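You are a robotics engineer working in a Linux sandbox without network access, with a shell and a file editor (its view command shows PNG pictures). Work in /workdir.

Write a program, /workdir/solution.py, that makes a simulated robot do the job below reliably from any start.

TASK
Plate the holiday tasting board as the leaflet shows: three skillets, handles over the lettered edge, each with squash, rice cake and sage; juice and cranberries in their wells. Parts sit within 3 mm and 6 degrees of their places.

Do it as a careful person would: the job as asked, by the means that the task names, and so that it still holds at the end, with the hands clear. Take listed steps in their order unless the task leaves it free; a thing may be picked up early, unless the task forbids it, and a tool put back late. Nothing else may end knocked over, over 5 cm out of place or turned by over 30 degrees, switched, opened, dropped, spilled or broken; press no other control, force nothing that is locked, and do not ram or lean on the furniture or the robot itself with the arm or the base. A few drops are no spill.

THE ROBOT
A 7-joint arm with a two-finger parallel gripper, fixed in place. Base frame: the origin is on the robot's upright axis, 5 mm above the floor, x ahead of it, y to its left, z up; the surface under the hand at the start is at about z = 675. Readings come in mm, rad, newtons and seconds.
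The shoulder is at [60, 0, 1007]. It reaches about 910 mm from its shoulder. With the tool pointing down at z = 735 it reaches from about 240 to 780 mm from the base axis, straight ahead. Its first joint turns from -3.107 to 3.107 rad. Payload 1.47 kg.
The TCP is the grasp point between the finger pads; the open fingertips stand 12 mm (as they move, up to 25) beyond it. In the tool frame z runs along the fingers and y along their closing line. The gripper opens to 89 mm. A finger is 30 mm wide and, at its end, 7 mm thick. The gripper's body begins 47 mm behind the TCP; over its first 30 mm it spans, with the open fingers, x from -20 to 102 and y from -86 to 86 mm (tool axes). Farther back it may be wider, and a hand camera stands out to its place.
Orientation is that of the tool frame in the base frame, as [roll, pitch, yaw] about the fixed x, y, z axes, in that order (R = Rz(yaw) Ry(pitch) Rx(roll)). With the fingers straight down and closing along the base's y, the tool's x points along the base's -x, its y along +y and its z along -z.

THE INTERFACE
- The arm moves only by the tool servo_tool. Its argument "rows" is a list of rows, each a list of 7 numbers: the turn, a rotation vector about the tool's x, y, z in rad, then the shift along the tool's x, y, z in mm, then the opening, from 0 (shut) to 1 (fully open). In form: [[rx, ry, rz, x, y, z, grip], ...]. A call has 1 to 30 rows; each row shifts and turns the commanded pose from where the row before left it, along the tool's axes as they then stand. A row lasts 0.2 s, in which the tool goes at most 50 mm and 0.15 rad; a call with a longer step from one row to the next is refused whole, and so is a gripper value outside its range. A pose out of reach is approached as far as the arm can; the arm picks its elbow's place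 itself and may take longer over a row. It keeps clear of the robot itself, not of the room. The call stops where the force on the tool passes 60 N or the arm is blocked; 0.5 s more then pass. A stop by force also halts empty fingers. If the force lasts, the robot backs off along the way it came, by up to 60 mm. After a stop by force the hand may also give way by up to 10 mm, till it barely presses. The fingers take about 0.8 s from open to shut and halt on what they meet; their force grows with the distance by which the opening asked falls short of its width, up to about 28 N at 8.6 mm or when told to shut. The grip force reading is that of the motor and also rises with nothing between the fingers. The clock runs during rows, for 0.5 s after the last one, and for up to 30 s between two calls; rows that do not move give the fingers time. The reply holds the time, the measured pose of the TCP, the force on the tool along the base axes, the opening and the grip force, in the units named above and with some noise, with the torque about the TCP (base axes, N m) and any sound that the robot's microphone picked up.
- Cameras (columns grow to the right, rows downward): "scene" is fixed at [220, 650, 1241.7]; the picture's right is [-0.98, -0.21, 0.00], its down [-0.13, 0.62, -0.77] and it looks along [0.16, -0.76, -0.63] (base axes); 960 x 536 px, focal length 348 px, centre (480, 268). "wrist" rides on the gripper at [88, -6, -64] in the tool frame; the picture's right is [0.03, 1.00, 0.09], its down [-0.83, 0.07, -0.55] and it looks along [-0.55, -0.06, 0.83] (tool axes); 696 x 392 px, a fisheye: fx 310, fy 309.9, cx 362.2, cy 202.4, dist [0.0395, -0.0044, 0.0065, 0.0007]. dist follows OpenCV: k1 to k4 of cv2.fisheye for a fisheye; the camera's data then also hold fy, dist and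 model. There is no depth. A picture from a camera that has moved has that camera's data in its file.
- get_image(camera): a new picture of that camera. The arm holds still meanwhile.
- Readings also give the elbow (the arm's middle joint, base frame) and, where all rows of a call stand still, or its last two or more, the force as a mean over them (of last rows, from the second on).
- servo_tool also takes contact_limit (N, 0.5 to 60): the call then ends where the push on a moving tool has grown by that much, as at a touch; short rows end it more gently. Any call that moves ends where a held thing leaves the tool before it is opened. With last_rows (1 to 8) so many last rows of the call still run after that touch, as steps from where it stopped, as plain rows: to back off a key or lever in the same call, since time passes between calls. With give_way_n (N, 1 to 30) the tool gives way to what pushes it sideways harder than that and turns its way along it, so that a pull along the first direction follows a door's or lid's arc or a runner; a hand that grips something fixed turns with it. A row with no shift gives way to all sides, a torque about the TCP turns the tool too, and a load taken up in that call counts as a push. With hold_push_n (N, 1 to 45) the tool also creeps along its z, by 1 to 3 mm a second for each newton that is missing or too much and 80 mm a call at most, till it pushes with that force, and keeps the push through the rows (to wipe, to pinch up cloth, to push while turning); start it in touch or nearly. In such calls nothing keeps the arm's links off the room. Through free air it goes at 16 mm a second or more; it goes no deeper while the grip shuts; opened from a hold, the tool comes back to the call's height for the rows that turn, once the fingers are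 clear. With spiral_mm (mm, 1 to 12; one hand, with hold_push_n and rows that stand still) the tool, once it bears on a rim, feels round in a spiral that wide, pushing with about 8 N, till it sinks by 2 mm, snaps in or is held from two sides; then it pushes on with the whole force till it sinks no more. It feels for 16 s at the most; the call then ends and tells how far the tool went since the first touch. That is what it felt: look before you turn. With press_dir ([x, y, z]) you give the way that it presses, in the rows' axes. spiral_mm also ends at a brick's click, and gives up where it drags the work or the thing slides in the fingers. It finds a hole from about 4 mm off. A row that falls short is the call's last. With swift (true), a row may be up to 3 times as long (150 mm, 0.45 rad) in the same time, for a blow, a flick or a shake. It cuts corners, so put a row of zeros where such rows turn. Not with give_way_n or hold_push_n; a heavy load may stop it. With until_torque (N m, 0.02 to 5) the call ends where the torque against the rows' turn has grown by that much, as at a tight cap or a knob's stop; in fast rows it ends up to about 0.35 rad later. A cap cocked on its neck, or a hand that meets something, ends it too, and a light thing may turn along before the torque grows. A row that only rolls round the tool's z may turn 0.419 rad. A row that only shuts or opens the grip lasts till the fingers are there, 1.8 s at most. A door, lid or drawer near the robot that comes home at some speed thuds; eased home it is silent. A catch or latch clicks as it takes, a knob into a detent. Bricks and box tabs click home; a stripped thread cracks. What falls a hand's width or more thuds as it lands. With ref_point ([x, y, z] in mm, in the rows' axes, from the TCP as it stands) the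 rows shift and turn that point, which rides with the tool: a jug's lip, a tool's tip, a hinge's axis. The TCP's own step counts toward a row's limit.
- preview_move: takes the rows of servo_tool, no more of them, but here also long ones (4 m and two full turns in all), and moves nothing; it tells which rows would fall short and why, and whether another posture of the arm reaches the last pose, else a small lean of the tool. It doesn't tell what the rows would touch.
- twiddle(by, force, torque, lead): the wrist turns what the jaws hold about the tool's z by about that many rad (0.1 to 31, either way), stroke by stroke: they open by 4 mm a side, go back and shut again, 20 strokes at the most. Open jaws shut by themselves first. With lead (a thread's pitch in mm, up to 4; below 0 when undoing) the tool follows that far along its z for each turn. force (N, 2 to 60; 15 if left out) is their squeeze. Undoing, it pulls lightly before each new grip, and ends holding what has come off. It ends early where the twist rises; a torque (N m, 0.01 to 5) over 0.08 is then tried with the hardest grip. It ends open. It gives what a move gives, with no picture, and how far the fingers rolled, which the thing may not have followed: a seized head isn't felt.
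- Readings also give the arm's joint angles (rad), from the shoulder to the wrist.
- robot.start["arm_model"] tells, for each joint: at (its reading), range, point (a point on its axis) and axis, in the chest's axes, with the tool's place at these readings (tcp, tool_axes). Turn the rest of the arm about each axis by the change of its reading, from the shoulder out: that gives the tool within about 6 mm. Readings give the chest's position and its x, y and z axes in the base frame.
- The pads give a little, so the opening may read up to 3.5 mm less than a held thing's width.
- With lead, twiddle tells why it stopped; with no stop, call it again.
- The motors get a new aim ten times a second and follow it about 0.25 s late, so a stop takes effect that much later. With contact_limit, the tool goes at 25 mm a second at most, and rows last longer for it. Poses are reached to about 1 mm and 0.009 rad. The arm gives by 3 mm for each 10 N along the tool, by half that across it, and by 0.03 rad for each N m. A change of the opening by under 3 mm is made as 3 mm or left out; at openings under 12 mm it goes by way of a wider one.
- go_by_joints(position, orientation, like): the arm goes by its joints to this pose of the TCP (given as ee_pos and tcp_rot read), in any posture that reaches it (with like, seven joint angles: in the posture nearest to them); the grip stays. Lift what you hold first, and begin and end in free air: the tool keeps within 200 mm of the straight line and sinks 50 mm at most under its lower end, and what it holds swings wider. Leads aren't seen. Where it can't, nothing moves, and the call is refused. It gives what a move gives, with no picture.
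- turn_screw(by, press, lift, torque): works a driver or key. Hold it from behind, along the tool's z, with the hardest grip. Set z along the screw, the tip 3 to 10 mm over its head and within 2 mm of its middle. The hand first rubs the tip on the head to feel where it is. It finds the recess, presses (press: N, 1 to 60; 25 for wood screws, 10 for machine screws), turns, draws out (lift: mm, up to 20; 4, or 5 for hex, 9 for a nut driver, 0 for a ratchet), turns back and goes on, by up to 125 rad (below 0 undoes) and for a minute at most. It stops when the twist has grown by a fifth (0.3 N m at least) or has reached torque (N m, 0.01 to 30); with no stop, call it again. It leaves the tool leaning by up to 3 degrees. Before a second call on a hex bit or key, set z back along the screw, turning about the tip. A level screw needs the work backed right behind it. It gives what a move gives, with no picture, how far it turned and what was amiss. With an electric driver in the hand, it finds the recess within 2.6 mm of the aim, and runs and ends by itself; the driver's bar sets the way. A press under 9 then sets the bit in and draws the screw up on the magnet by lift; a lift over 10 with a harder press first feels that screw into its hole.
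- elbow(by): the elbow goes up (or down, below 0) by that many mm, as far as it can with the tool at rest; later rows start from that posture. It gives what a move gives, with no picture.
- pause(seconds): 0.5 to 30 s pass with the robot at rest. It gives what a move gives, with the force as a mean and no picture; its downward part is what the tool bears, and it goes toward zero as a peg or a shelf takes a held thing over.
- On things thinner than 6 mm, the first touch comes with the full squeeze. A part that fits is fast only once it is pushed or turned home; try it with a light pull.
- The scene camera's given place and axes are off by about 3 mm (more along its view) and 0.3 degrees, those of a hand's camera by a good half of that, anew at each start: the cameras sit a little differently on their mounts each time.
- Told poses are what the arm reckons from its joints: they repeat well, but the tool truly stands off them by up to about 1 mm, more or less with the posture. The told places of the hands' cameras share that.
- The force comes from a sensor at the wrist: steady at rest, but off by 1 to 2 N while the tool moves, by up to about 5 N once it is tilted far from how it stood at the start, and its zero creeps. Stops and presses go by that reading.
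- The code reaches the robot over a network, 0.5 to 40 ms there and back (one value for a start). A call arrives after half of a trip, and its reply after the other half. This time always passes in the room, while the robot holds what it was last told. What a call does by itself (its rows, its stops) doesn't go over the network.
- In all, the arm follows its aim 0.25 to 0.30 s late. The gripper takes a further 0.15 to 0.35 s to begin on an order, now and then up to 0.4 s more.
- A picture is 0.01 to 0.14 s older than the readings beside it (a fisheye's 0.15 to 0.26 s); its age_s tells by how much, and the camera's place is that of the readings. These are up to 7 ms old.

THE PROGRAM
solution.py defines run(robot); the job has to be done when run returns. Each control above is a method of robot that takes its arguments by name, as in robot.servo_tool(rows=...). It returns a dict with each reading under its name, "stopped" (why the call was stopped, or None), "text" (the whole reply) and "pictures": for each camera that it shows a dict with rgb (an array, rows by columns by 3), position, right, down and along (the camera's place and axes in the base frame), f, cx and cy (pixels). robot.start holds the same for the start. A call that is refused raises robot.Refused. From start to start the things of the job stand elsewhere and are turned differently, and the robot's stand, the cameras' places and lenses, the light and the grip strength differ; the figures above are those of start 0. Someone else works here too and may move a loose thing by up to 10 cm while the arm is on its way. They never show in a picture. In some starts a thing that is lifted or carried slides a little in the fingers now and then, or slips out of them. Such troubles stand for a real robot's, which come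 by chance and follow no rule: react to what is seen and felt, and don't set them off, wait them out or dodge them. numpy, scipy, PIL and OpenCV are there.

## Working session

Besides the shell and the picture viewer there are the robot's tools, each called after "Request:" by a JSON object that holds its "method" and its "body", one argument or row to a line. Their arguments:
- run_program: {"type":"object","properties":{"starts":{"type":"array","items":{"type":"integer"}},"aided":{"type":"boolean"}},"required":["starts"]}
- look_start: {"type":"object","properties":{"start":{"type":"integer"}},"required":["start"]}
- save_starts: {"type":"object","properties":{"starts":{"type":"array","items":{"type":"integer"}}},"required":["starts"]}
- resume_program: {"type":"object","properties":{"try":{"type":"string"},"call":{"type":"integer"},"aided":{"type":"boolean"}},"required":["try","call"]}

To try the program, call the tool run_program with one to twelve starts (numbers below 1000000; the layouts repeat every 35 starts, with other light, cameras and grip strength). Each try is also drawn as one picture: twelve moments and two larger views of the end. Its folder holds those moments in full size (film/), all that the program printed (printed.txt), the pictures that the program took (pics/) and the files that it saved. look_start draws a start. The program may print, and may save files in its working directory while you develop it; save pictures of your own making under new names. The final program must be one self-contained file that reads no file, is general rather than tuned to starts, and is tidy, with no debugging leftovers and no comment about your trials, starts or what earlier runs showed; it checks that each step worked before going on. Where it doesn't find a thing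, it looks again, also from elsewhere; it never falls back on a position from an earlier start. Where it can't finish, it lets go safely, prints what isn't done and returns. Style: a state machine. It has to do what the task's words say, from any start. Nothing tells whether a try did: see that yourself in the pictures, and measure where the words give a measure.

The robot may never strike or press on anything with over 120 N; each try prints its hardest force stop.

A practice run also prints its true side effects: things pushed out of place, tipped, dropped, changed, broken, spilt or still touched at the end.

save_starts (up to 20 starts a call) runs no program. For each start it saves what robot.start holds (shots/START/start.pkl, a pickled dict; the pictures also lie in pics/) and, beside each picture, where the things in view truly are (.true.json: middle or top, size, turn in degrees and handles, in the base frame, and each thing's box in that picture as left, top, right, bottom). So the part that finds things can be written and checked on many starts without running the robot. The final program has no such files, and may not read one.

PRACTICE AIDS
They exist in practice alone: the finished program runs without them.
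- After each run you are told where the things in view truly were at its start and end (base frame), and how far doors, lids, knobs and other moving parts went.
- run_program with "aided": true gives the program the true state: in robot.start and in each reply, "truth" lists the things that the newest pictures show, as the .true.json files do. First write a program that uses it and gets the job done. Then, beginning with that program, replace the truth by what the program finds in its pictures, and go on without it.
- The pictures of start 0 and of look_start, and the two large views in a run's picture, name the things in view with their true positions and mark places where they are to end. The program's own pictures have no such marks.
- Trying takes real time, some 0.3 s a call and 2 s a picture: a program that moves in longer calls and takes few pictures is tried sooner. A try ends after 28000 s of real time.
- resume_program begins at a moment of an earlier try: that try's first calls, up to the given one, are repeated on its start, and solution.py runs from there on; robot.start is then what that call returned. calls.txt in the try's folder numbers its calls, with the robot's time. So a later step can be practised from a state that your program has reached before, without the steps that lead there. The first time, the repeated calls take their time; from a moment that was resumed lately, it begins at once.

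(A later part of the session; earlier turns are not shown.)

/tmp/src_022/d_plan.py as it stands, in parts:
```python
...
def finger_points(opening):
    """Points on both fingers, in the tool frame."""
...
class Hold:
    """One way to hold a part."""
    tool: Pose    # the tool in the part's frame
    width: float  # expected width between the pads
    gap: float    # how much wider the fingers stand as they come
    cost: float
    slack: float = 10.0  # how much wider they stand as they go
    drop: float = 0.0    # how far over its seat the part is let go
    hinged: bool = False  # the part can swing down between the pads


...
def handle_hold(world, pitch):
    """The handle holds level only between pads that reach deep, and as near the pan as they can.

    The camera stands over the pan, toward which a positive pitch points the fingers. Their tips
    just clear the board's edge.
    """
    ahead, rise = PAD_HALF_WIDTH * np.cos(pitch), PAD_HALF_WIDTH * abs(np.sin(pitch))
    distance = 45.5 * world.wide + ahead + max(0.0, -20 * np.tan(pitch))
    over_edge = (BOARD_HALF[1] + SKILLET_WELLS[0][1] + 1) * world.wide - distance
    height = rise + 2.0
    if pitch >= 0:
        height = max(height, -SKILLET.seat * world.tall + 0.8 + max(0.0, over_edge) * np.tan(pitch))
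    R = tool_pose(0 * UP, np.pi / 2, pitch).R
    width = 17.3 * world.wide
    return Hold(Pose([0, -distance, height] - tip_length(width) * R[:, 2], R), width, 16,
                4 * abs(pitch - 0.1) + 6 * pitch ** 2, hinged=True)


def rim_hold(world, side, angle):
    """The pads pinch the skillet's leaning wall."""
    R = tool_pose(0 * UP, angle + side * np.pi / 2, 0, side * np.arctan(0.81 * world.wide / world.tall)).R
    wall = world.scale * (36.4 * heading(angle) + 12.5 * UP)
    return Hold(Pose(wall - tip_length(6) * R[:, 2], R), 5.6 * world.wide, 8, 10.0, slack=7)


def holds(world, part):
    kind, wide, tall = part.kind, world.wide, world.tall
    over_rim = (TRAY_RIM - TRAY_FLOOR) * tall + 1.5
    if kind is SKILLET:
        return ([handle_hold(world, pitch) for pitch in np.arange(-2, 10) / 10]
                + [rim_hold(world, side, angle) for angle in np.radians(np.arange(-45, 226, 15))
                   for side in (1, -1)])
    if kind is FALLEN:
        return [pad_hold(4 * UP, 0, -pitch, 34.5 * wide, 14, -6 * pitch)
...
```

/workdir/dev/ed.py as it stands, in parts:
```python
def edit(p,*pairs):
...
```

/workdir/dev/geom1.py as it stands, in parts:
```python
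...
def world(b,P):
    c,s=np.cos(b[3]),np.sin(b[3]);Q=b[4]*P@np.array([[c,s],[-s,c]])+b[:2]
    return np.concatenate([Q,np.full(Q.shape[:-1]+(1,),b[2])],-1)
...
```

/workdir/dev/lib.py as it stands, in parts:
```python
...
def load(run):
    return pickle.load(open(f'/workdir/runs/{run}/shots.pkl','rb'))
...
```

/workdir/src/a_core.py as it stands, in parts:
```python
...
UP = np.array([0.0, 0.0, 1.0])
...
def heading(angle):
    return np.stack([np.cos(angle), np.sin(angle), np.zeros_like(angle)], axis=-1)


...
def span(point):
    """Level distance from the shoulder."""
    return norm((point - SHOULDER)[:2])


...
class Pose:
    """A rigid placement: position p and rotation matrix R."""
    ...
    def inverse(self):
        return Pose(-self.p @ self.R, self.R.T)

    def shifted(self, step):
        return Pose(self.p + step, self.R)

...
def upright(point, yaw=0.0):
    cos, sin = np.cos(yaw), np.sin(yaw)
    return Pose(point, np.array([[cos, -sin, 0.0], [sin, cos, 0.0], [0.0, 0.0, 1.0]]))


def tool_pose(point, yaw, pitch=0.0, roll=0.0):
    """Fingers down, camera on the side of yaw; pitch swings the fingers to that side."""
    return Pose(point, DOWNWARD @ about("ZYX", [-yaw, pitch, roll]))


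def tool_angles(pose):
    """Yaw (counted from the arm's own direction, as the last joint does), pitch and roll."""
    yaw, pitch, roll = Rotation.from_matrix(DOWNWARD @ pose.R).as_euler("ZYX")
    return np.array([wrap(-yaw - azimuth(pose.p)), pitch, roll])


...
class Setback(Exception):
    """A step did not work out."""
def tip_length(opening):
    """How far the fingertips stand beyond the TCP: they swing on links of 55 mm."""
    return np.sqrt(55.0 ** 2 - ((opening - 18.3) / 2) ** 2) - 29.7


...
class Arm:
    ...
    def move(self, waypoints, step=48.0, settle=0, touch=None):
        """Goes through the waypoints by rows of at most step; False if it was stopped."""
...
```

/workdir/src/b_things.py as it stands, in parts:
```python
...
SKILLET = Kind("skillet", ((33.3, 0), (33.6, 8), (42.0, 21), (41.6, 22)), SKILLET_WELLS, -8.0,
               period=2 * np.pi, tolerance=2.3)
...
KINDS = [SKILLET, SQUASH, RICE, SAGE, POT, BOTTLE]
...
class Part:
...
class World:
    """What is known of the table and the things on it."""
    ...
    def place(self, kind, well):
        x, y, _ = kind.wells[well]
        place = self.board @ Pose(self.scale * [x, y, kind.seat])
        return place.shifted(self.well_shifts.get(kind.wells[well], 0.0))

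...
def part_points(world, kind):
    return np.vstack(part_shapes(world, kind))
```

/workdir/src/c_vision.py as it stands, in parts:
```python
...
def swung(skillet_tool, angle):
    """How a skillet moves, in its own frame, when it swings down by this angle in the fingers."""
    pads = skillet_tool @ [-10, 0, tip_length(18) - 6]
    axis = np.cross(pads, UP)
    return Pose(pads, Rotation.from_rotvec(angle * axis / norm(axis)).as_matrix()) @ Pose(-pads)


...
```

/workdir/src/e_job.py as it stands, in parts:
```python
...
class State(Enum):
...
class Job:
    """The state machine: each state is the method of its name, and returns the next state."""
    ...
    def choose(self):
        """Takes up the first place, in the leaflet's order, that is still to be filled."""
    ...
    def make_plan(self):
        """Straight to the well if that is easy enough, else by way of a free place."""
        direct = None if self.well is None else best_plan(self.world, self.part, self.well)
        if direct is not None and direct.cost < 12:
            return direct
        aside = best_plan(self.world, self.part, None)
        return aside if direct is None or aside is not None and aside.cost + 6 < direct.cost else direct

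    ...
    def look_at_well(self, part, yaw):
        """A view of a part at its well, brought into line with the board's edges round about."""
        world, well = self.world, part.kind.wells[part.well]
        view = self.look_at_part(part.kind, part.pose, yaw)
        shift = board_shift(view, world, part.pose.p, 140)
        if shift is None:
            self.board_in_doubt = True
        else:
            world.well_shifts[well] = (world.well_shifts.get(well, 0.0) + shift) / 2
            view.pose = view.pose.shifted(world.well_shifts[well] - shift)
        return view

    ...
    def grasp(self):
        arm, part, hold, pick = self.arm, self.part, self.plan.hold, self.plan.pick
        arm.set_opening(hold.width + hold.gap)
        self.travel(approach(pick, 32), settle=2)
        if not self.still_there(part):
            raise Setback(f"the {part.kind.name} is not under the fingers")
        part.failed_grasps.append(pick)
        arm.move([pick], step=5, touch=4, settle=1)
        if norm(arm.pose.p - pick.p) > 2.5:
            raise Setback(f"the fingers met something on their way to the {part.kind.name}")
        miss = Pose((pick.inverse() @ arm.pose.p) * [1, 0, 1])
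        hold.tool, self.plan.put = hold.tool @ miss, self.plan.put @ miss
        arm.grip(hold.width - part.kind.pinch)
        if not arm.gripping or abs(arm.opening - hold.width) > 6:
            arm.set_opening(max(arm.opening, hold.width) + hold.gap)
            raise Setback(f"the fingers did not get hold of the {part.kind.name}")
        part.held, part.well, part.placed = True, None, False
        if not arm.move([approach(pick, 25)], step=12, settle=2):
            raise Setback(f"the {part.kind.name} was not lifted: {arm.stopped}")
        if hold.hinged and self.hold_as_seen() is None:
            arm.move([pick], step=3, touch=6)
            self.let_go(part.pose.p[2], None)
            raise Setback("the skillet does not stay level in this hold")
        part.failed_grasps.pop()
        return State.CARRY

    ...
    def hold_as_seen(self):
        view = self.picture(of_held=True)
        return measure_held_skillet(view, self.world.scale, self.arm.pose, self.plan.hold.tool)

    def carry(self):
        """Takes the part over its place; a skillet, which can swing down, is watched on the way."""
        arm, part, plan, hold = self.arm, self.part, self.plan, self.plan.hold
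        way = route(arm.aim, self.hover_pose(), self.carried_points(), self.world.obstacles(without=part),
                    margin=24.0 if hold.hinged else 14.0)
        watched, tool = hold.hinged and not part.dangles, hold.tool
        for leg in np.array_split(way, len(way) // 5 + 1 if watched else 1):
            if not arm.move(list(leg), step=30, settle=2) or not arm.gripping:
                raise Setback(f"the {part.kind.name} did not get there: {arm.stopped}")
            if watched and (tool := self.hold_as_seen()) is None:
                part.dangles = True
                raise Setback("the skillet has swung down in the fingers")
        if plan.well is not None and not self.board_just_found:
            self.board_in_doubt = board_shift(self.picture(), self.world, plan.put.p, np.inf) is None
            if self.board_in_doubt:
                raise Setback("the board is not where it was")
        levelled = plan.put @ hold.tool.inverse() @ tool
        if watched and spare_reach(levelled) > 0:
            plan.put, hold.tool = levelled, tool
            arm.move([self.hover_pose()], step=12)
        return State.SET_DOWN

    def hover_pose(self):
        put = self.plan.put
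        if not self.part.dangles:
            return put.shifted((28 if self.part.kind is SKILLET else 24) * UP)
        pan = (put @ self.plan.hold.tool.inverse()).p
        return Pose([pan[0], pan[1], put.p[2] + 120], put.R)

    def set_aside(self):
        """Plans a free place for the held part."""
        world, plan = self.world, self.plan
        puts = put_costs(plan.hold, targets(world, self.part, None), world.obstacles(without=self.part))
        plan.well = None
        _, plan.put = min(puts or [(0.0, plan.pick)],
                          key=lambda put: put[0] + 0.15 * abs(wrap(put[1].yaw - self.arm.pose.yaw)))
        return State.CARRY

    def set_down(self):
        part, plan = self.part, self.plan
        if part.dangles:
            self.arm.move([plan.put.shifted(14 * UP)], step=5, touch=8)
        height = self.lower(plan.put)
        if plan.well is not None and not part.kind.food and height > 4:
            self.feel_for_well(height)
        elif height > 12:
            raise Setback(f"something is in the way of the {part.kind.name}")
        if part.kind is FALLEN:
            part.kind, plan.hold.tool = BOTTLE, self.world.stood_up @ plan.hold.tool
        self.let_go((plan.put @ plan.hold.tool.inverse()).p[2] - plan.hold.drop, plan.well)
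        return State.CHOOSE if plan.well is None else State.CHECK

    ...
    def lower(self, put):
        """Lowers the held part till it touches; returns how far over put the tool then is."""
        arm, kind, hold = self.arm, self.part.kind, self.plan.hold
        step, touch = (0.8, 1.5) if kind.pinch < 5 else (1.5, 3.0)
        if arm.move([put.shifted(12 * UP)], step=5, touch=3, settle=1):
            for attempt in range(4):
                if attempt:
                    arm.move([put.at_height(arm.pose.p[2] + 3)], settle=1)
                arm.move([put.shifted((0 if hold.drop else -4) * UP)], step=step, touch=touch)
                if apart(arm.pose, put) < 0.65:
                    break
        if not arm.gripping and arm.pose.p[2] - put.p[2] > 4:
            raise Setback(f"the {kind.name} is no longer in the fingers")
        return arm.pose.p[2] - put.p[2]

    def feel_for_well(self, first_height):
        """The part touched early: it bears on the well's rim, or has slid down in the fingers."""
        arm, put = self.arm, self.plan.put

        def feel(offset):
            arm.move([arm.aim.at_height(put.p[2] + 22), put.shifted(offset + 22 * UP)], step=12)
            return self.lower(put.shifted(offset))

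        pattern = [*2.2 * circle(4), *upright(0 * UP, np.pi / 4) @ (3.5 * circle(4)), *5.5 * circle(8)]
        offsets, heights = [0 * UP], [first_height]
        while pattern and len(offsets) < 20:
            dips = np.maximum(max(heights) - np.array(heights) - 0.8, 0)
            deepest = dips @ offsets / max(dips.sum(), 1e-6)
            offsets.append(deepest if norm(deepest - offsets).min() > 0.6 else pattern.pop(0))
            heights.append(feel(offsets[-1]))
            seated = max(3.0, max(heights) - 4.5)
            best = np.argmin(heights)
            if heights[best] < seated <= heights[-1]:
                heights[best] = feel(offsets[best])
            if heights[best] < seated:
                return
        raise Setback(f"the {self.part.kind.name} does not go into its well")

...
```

```bash
cd /workdir/dev && python - <<'EOF'
from ed import edit
edit('src/d_plan.py',
('''                4 * abs(pitch - 0.1) + 6 * pitch ** 2, hinged=True)''','''                4 * abs(pitch - 0.1) + 6 * pitch ** 2 + 25 * world.handles_slip, hinged=True)'''),
(('def rim_hold(','def holds('),'''def rim_hold(world, side, angle):
    """The pads pinch the skillet's leaning wall, and let go before the outer one meets the board."""
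    lean, width, slack = np.arctan(0.81 * world.wide / world.tall), 5.5, 5.0
    R = tool_pose(0 * UP, angle + side * np.pi / 2, 0, side * lean).R
    tool = Pose(world.scale * (36.4 * heading(angle) + 12.5 * UP) - tip_length(width) * R[:, 2], R)
    drop = 1.0 - SKILLET.seat * world.tall - (tool @ finger_points(width + slack))[:, 2].min()
    return Hold(tool, width, 8, 10.0 * (not world.handles_slip), slack, drop)


'''),
('    drop: float = 0.0    # how far over its seat the part is let go','    drop: float = 0.0    # how far over its seat on the board the part is let go'),
)
edit('src/e_job.py',
('''        if hold.hinged and self.hold_as_seen() is None:
''','''        if hold.hinged and not self.stays_level():
            self.world.handles_slip = True
'''),
('''            raise Setback("the skillet does not stay level in this hold")''','''            raise Setback("the skillet does not stay level when held by its handle")'''),
('''    def carry(self):''','''    def stays_level(self):
        """Once the handles are known to slip, they are a last resort, and some sag is put up with."""
        tool = self.hold_as_seen()
        return tool is not None and (self.world.handles_slip
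                                     or (self.plan.hold.tool @ tool.inverse()).tilt < np.radians(4))

    def carry(self):'''),
('''                part.dangles = True
''','''                part.dangles = self.world.handles_slip = True
'''),
(('    def hover_pose(','    def set_aside('),'''    def hover_pose(self):
        lowest = self.laying_down()[0] if self.part.dangles else self.plan.put
        return lowest.shifted((28 if self.part.kind is SKILLET else 24) * UP)

    def laying_down(self):
        """The tool's arc that rolls a dangling skillet over its far edge onto its foot."""
        put, tool = self.plan.put, self.plan.hold.tool
        points, edge = part_points(self.world, SKILLET), self.world.scale * [0, 38, 10]
        swings = [swung(tool, angle) for angle in np.radians(np.arange(80, 0, -8))]
        steps = [(edge - swing @ edge) * [1, 1, 0] - (swing @ points)[:, 2].min() * UP for swing in swings]
        return [put.shifted(put.R @ tool.R.T @ step) for step in steps]

'''),
('''            self.arm.move([plan.put.shifted(14 * UP)], step=5, touch=8)
        height = self.lower(plan.put)
        if plan.well is not None and not part.kind.food and height > 4:
            self.feel_for_well(height)
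        elif height > 12:
''','''            self.arm.move(self.laying_down(), step=5, touch=15)
        height = self.lower(plan.put)
        depth = -part.kind.seat * self.world.tall - plan.hold.drop
        if plan.well is not None and not part.kind.food and height > depth / 2:
            self.feel_for_well(height, depth)
        elif height > 12:
            self.board_in_doubt |= plan.well is not None
'''),
('''                arm.move([put.shifted((0 if hold.drop else -4) * UP)], step=step, touch=touch)
''','''                arm.move([put.shifted(-beyond * UP)], step=step, touch=touch)
'''),
('''        if arm.move([put.shifted(12 * UP)], step=5, touch=3, settle=1):''','''        beyond = 0 if hold.drop and self.plan.well is not None else hold.drop + 4
        if arm.move([put.shifted(12 * UP)], step=5, touch=3, settle=1):'''),
('def feel_for_well(self, first_height):','def feel_for_well(self, first_height, depth):'),
('seated = max(3.0, max(heights) - 4.5)','seated = max(0.4 * depth, max(heights) - 0.6 * depth)'),
('''        raise Setback(f"the {self.part.kind.name} does not go into its well")''','''        self.board_in_doubt = True
        raise Setback(f"the {self.part.kind.name} does not go into its well")'''),
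)
EOF
cat > plantest.py <<'EOF'
from lib import *
slip=int(sys.argv[1]); K={k.name:k for k in KINDS}
for s in (map(int,sys.argv[2:]) if sys.argv[2:] else range(25)):
    w=pickle.load(open(f'/tmp/worlds/{s}.pkl','rb')); W=World()
    W.__dict__.update(w,board=Pose(*w['board']),leaflet=Pose(*w['leaflet']),parts=[Part(K[n],Pose(*p)) for n,p in w['parts']]); W.handles_slip=bool(slip)
    W.tray_spots=[p.pose.p for p in W.parts if p.kind.food]; W.table_spots=[p.pose.p for p in W.parts if not p.kind.food]
    J=Job.__new__(Job); J.world=W; J.board_in_doubt=False
    out=[];t0=time.time()
    while J.choose() is State.LOOK:
        part=J.part; k=part.kind; part.tries+=1
        if slip and k is not SKILLET: break
        P=J.make_plan()
        if P is None: out.append(f'NONE {k.name} r{span(part.pose.p):.0f};'); part.tries=99; continue
        a=tool_angles(P.pick); c=tool_angles(P.put)
        if slip or P.cost>7 or P.well is None or max(abs(a[0]),abs(c[0]))>2.95: out.append(f'{k.name[:4]}{"*" if P.well is None else ""} r{span(part.pose.p):.0f} c{P.cost:.0f} t{a[0]:.1f}/{c[0]:.1f} p{a[1]:.1f} ro{a[2]:.1f}'+(f' a{np.degrees(np.arctan2(P.hold.tool.p[1],P.hold.tool.p[0])):.0f}' if slip else '')+';')
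        q=P.put@P.hold.tool.inverse()
        if P.well is None: part.pose=upright(q.p-P.hold.drop*UP,q.yaw)
        else: part.pose=W.place(k,P.well); part.placed=True; part.well=P.well
    print(s,round(time.time()-t0),'drop %.1f/%.1f'%(rim_hold(W,1,0.).drop,8*W.tall) if slip else '',*out,flush=True)
EOF
python plantest.py 1
```

```text
0 0 drop 4.3/8.1 skil r426 c0 t-0.5/-0.8 p0.0 ro-0.7 a45; skil r551 c0 t-0.5/-0.8 p0.0 ro-0.7 a45; skil r722 c4 t-2.0/-0.7 p0.0 ro0.7 a-135;
1 0 drop 5.3/7.4 skil r488 c1 t0.2/-0.1 p0.0 ro0.8 a-135; skil r393 c2 t1.7/1.2 p0.0 ro0.8 a-45; skil r580 c7 t-0.4/-0.4 p0.0 ro0.8 a-135;
2 0 drop 5.1/7.7 skil r510 c2 t2.7/-0.1 p0.0 ro0.7 a75; skil r626 c2 t0.4/-2.7 p0.0 ro-0.7 a105; skil r734 c1 t-0.5/-0.8 p0.0 ro0.7 a30;
3 0 drop 4.9/7.7 skil r441 c0 t0.5/-0.4 p0.0 ro0.7 a-150; skil r498 c1 t-0.2/-0.5 p0.0 ro-0.7 a45; skil r607 c2 t0.5/0.2 p0.0 ro-0.7 a90;
4 0 drop 4.5/7.8 skil r452 c0 t0.5/0.4 p0.0 ro-0.7 a-135; skil r632 c1 t0.2/1.8 p0.0 ro0.7 a105; skil r503 c2 t1.1/-0.5 p0.0 ro0.7 a-45;
5 0 drop 3.8/9.0 skil r326 c0 t0.0/1.1 p-0.0 ro-0.7 a60; skil r437 c1 t-2.2/-0.8 p0.0 ro0.7 a135; skil r542 c5 t-0.3/0.6 p0.0 ro0.7 a-135;
6 0 drop 4.6/8.3 skil r365 c1 t0.1/-2.1 p0.0 ro-0.7 a0; skil r420 c1 t0.3/-2.4 p0.0 ro-0.7 a-30; skil* r697 c0 t1.5/1.5 p0.0 ro-0.7 a-30; skil r531 c1 t1.2/-2.6 p0.0 ro-0.7 a-45;
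7 0 drop 5.9/7.0 skil r387 c2 t-0.4/-2.4 p0.0 ro0.8 a-135; skil r628 c4 t2.8/2.7 p0.0 ro-0.8 a-45; skil* r723 c3 t0.3/-2.0 p0.0 ro-0.8 a60; skil r387 c2 t-0.1/0.3 p0.0 ro0.8 a-15;
8 0 drop 4.4/8.5 skil r318 c0 t-0.2/0.3 p0.0 ro-0.7 a-135; skil r482 c6 t1.8/-0.8 p0.0 ro-0.7 a150; skil r624 c6 t2.4/0.7 p0.0 ro-0.7 a-135;
9 0 drop 5.2/7.2 skil r318 c1 t0.2/-1.1 p0.0 ro-0.7 a135; skil r545 c1 t-0.5/-2.1 p0.0 ro-0.7 a60; skil r442 c1 t1.1/-0.2 p0.0 ro0.7 a-30;
10 0 drop 4.2/8.3 skil r373 c1 t-2.6/-0.0 p0.0 ro-0.7 a-135; skil r540 c0 t-0.2/-1.5 p0.0 ro-0.7 a120; skil r759 c1 t-1.7/1.0 p0.0 ro0.7 a60;
11 0 drop 4.5/7.9 skil r375 c0 t2.6/0.0 p0.0 ro-0.7 a-165; skil r485 c3 t-2.2/2.6 p0.0 ro-0.7 a-45; skil r667 c3 t-0.8/2.6 p0.0 ro0.7 a135;
12 0 drop 4.6/8.1 skil r488 c0 t0.0/-0.1 p0.0 ro-0.7 a135; skil r409 c2 t1.4/0.9 p0.0 ro0.7 a-15; skil r665 c1 t1.2/-2.2 p0.0 ro-0.7 a-15;
13 0 drop 3.9/9.0 skil r459 c1 t-0.2/1.1 p0.0 ro0.7 a75; skil r675 c1 t0.7/-1.1 p0.0 ro-0.7 a120; skil r548 c1 t-0.5/-2.2 p0.0 ro-0.7 a30;
14 0 drop 5.4/7.1 skil r435 c1 t-0.2/2.1 p0.0 ro0.7 a135; skil r586 c1 t-0.2/-1.9 p0.0 ro-0.7 a60; skil r839 c35 t0.8/0.5 p0.7 ro0.0 a-90;
15 0 drop 5.6/7.1 skil r635 c1 t-0.7/0.6 p0.0 ro0.8 a-165; skil r569 c2 t0.3/-0.6 p0.0 ro0.8 a135; skil r437 c2 t-1.0/0.5 p0.0 ro-0.8 a45;
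16 0 drop 5.1/7.7 skil r332 c2 t2.6/0.4 p0.0 ro-0.7 a-135; skil r552 c2 t-0.4/0.6 p0.0 ro0.7 a30; skil r800 c1 t0.6/-2.4 p0.0 ro-0.7 a30;
17 0 drop 4.8/7.5 skil r385 c0 t2.6/0.4 p0.0 ro-0.7 a-135; skil r292 c1 t-0.2/-1.9 p0.0 ro-0.7 a75; skil r589 c0 t-0.6/-0.6 p0.0 ro0.7 a-45;
18 0 drop 4.3/8.0 skil r345 c0 t-0.2/-0.9 p0.0 ro-0.7 a60; skil r476 c0 t1.3/0.2 p-0.0 ro-0.7 a120; skil r614 c3 t-0.7/-0.9 p0.0 ro0.7 a-135;
19 0 drop 4.7/8.1 skil r390 c1 t-0.6/-0.1 p0.0 ro-0.7 a-150; skil r747 c2 t0.5/-2.6 p0.0 ro-0.7 a30; skil r602 c26 t-2.6/0.2 p0.0 ro0.0 a-90;
20 0 drop 4.1/8.0 skil r431 c1 t-0.5/2.5 p0.0 ro0.6 a-150; skil r516 c1 t2.4/-0.1 p0.0 ro0.6 a45; skil r644 c1 t-2.1/1.3 p0.0 ro0.6 a120;
21 0 drop 4.4/8.1 skil r267 c0 t-0.7/0.2 p0.0 ro-0.7 a-135; skil r477 c1 t2.5/0.2 p0.0 ro0.7 a15; skil r642 c1 t-2.6/0.7 p-0.0 ro0.7 a30;
22 0 drop 5.7/7.0 skil r391 c3 t1.6/0.9 p0.0 ro0.8 a-135; skil r543 c3 t0.1/-0.1 p0.0 ro-0.8 a15; skil r716 c3 t1.8/1.0 p0.0 ro-0.8 a90;
23 0 drop 5.0/7.4 skil r468 c1 t-0.2/-2.5 p0.0 ro0.7 a-45; skil r584 c2 t-1.7/0.8 p-0.0 ro0.7 a135; skil r650 c4 t-2.0/0.5 p0.0 ro0.7 a120;
24 0 drop 3.6/9.2 skil r543 c0 t0.5/-0.8 p0.0 ro0.7 a45; skil r498 c1 t-1.7/0.6 p0.0 ro0.7 a120; skil r804 c1 t-0.6/0.6 p0.0 ro0.7 a120;
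```

```bash
cd /workdir && wc -l src/*.py && cat build.sh && cat src/a_core.py
```

```text
  261 src/a_core.py
  233 src/b_things.py
  498 src/c_vision.py
  268 src/d_plan.py
  556 src/e_job.py
 1816 total
#!/bin/bash
cd /workdir
if [ "$1" = dev ]; then cat src/*.py dev/logwrap.py $2 > solution.py; else cat src/*.py > solution.py; fi
python -c "import solution" && wc -l solution.py; rm -rf __pycache__
"""Plates the holiday tasting board as its leaflet shows.

The hand's camera finds the table, the board and the parts. A state machine then takes the parts
in the leaflet's order (skillets, squash, rice cakes, sage, then pot and bottles), and for each
one looks, grips, carries, sets down and measures the result. Lengths are in mm, angles in rad.
"""
from dataclasses import dataclass, field
from enum import Enum, auto
from functools import cached_property, lru_cache, partial
from itertools import combinations_with_replacement

import cv2
import numpy as np
from scipy import ndimage
from scipy.optimize import least_squares
from scipy.spatial.transform import Rotation

# ---------------------------------------------------------------------------------- geometry

UP = np.array([0.0, 0.0, 1.0])
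DOWNWARD = np.diag([1.0, -1.0, -1.0])
SHOULDER = np.array([60.0, 0.0, 1007.0])


def wrap(angle, period=2 * np.pi):
    return (angle + period / 2) % period - period / 2


def norm(vector):
    return np.linalg.norm(vector, axis=-1)


def heading(angle):
    return np.stack([np.cos(angle), np.sin(angle), np.zeros_like(angle)], axis=-1)


def circle(count):
    return heading(np.linspace(0, 2 * np.pi, count, endpoint=False))


def grid(xs, ys, zs):
    return np.stack(np.meshgrid(xs, ys, zs), axis=-1).reshape(-1, 3).astype(float)


def about(axis, angle):
    return Rotation.from_euler(axis, angle).as_matrix()


def azimuth(point):
    return np.arctan2(point[1] - SHOULDER[1], point[0] - SHOULDER[0])


def span(point):
    """Level distance from the shoulder."""
    return norm((point - SHOULDER)[:2])


def polar(distance, angle, z):
    return SHOULDER * [1, 1, 0] + distance * heading(angle) + z * UP


class Pose:
    """A rigid placement: position p and rotation matrix R."""

    def __init__(self, p=(0.0, 0.0, 0.0), R=None):
        self.p = np.array(p, float)
        self.R = np.eye(3) if R is None else R

    def __matmul__(self, other):
        if isinstance(other, Pose):
            return Pose(self.p + self.R @ other.p, self.R @ other.R)
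        return self.p + np.asarray(other) @ self.R.T

    def inverse(self):
        return Pose(-self.p @ self.R, self.R.T)

    def shifted(self, step):
        return Pose(self.p + step, self.R)

    def at_height(self, z):
        return Pose([self.p[0], self.p[1], z], self.R)

    @property
    def yaw(self):
        return np.arctan2(self.R[1, 0], self.R[0, 0])

    @property
    def tilt(self):
        """Angle between the z axis and straight up."""
        return np.arccos(np.clip(self.R[2, 2], -1, 1))


def apart(a, b):
    """Level distance between two poses."""
    return norm((a.p - b.p)[:2])


def upright(point, yaw=0.0):
    cos, sin = np.cos(yaw), np.sin(yaw)
    return Pose(point, np.array([[cos, -sin, 0.0], [sin, cos, 0.0], [0.0, 0.0, 1.0]]))


def tool_pose(point, yaw, pitch=0.0, roll=0.0):
    """Fingers down, camera on the side of yaw; pitch swings the fingers to that side."""
    return Pose(point, DOWNWARD @ about("ZYX", [-yaw, pitch, roll]))


def tool_angles(pose):
    """Yaw (counted from the arm's own direction, as the last joint does), pitch and roll."""
    yaw, pitch, roll = Rotation.from_matrix(DOWNWARD @ pose.R).as_euler("ZYX")
    return np.array([wrap(-yaw - azimuth(pose.p)), pitch, roll])


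# --------------------------------------------------------------------------------------- arm

UPPER_ARM, FOREARM, WRIST_OFFSET, TOOL_LENGTH = 297.7, 351.2, 76.0, 247.0
FULL_OPENING = 89.0
WRIST_REACH = 640.0
FARTHEST = 900.0  # nothing farther from the shoulder can be taken


class Setback(Exception):
    """A step did not work out."""


def tip_length(opening):
    """How far the fingertips stand beyond the TCP: they swing on links of 55 mm."""
    return np.sqrt(55.0 ** 2 - ((opening - 18.3) / 2) ** 2) - 29.7


def wrist_centre(pose):
    """The wrist's centre, from the shoulder, with the wrist's offset turned outward."""
    axis = pose.R[:, 2]
    flange = pose.p - TOOL_LENGTH * axis - SHOULDER
    across = flange - (flange @ axis) * axis
    return flange - WRIST_OFFSET * across / max(norm(across), 1.0)


def spare_reach(pose):
    return WRIST_REACH - norm(wrist_centre(pose))


def elbow_up_joints(pose):
    """Rough joint angles that reach the pose with the elbow straight up."""
    wrist = wrist_centre(pose)
    d = np.clip(norm(wrist), 140.0, WRIST_REACH)
    lift = np.arccos((UPPER_ARM ** 2 + d ** 2 - FOREARM ** 2) / (2 * UPPER_ARM * d))
    bend = np.arccos((d ** 2 - UPPER_ARM ** 2 - FOREARM ** 2) / (2 * UPPER_ARM * FOREARM))
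    shoulder = np.arctan2(norm(wrist[:2]), wrist[2]) - lift - 0.177
    elbow = bend + 0.4
    base = np.arctan2(wrist[1], wrist[0])
    lean = np.arcsin(pose.R[:, 2] @ heading(base))
    return [base, shoulder, 0.0, elbow, 0.0, np.pi - shoulder - elbow - lean, wrap(base - pose.yaw)]


class Arm:
    """Moves the tool through poses of the base frame and keeps the latest readings."""

    def __init__(self, robot):
        self.robot = robot
        self.read(robot.start)
        self.aim = self.pose
        self.asked_opening = FULL_OPENING

    def read(self, reply):
        self.pose = Pose(reply["ee_pos"], about("xyz", reply["tcp_rot"]))
        self.opening = reply["opening"]
        self.squeeze = reply["finger_force"]
        self.force = np.array(reply["ft_force"])
        self.joints = reply["joint angles"]
        self.stopped = reply["stopped"]

    def rows(self, poses):
        grip = min(1.0, max(0.0, self.asked_opening / FULL_OPENING))
        steps = [a.inverse() @ b for a, b in zip([self.aim] + poses, poses)]
        return [[float(v) for v in (*Rotation.from_matrix(s.R).as_rotvec(), *s.p, grip)]
                for s in steps]

    def divide(self, waypoints, step):
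        poses = []
        for a, b in zip([self.aim] + waypoints, waypoints):
            turn = Rotation.from_matrix(a.R.T @ b.R).as_rotvec()
            count = max(1, int(np.ceil(max(norm(b.p - a.p) / step, norm(turn) / 0.148))))
            poses += [Pose(a.p + t * (b.p - a.p), a.R @ Rotation.from_rotvec(t * turn).as_matrix())
                      for t in np.arange(1, count + 1) / count]
        return poses

    def move(self, waypoints, step=48.0, settle=0, touch=None):
        """Goes through the waypoints by rows of at most step; False if it was stopped."""
        poses = self.divide(waypoints, step)
        poses += poses[-1:] * settle
        guard = {} if touch is None else {"contact_limit": touch}
        for first in range(0, len(poses), 30):
            batch = poses[first:first + 30]
            self.read(self.robot.servo_tool(rows=self.rows(batch), **guard))
            miss = batch[-1].inverse() @ self.pose
            if self.stopped or norm(miss.p) > 5 or Rotation.from_matrix(miss.R).magnitude() > 0.04:
                self.aim = self.aim_after_stop([self.aim] + batch)
                return False
            self.aim = batch[-1]
        if settle:
            self.ease_aim()
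        return True

    def aim_after_stop(self, poses):
        """A stop leaves the commanded pose on the rows' line, level with the tool."""
        a, b = poses[0], poses[-1]
        way = b.p - a.p
        if np.abs(a.R - b.R).max() > 0.02 or norm(way) < 0.5:
            return self.pose
        point = a.p + way * ((self.pose.p - a.p) @ way) / (way @ way)
        return Pose(point, b.R) if norm(point - self.pose.p) < 2 else self.pose

    def ease_aim(self):
        """Keeps the record of the commanded pose from drifting away from the measured one."""
        miss = self.aim.inverse() @ self.pose
        self.aim = self.aim @ Pose(0.25 * miss.p, (Rotation.from_matrix(miss.R) ** 0.25).as_matrix())

    def can_reach(self, waypoints):
        kept = np.unique(np.linspace(0, len(waypoints) - 1, 30).round().astype(int))
        try:
            reply = self.robot.preview_move(rows=self.rows([waypoints[i] for i in kept]))
        except self.robot.Refused:
            return False
        return "row" not in str(reply.get("would fall short", ""))

    def set_opening(self, opening):
        self.asked_opening = min(opening, FULL_OPENING)
        self.read(self.robot.servo_tool(rows=[[0.0] * 6 + self.rows([self.aim])[0][6:]]))
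        if self.stopped:
            self.aim = self.pose

    def grip(self, asked):
        """Closes to this opening, and on in small steps till the jaws bear on something."""
        for _ in range(6):
            self.set_opening(asked)
            self.read(self.robot.pause(seconds=0.5))
            if self.squeeze > 1.3:
                return
            asked -= 0.7 - self.squeeze / 2.7
            self.set_opening(self.opening + 3.5)

    @property
    def gripping(self):
        return self.squeeze > 0.45 and self.opening > 2 and "left the tool" not in (self.stopped or "")

    def raise_elbow(self, pose):
        """Goes by the joints to the pose, in the posture that leaves the joints most room."""
        angles = Rotation.from_matrix(pose.R).as_euler("xyz")
        try:
            self.read(self.robot.go_by_joints(position=pose.p.tolist(), orientation=angles.tolist(),
                                              like=[float(q) for q in elbow_up_joints(pose)]))
        except self.robot.Refused:
            return False
        self.aim = self.pose if self.stopped else pose
        return not self.stopped

    @property
    def twisted(self):
        return abs(self.joints[2]) > 1.3 or abs(self.joints[4]) > 2.0
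```

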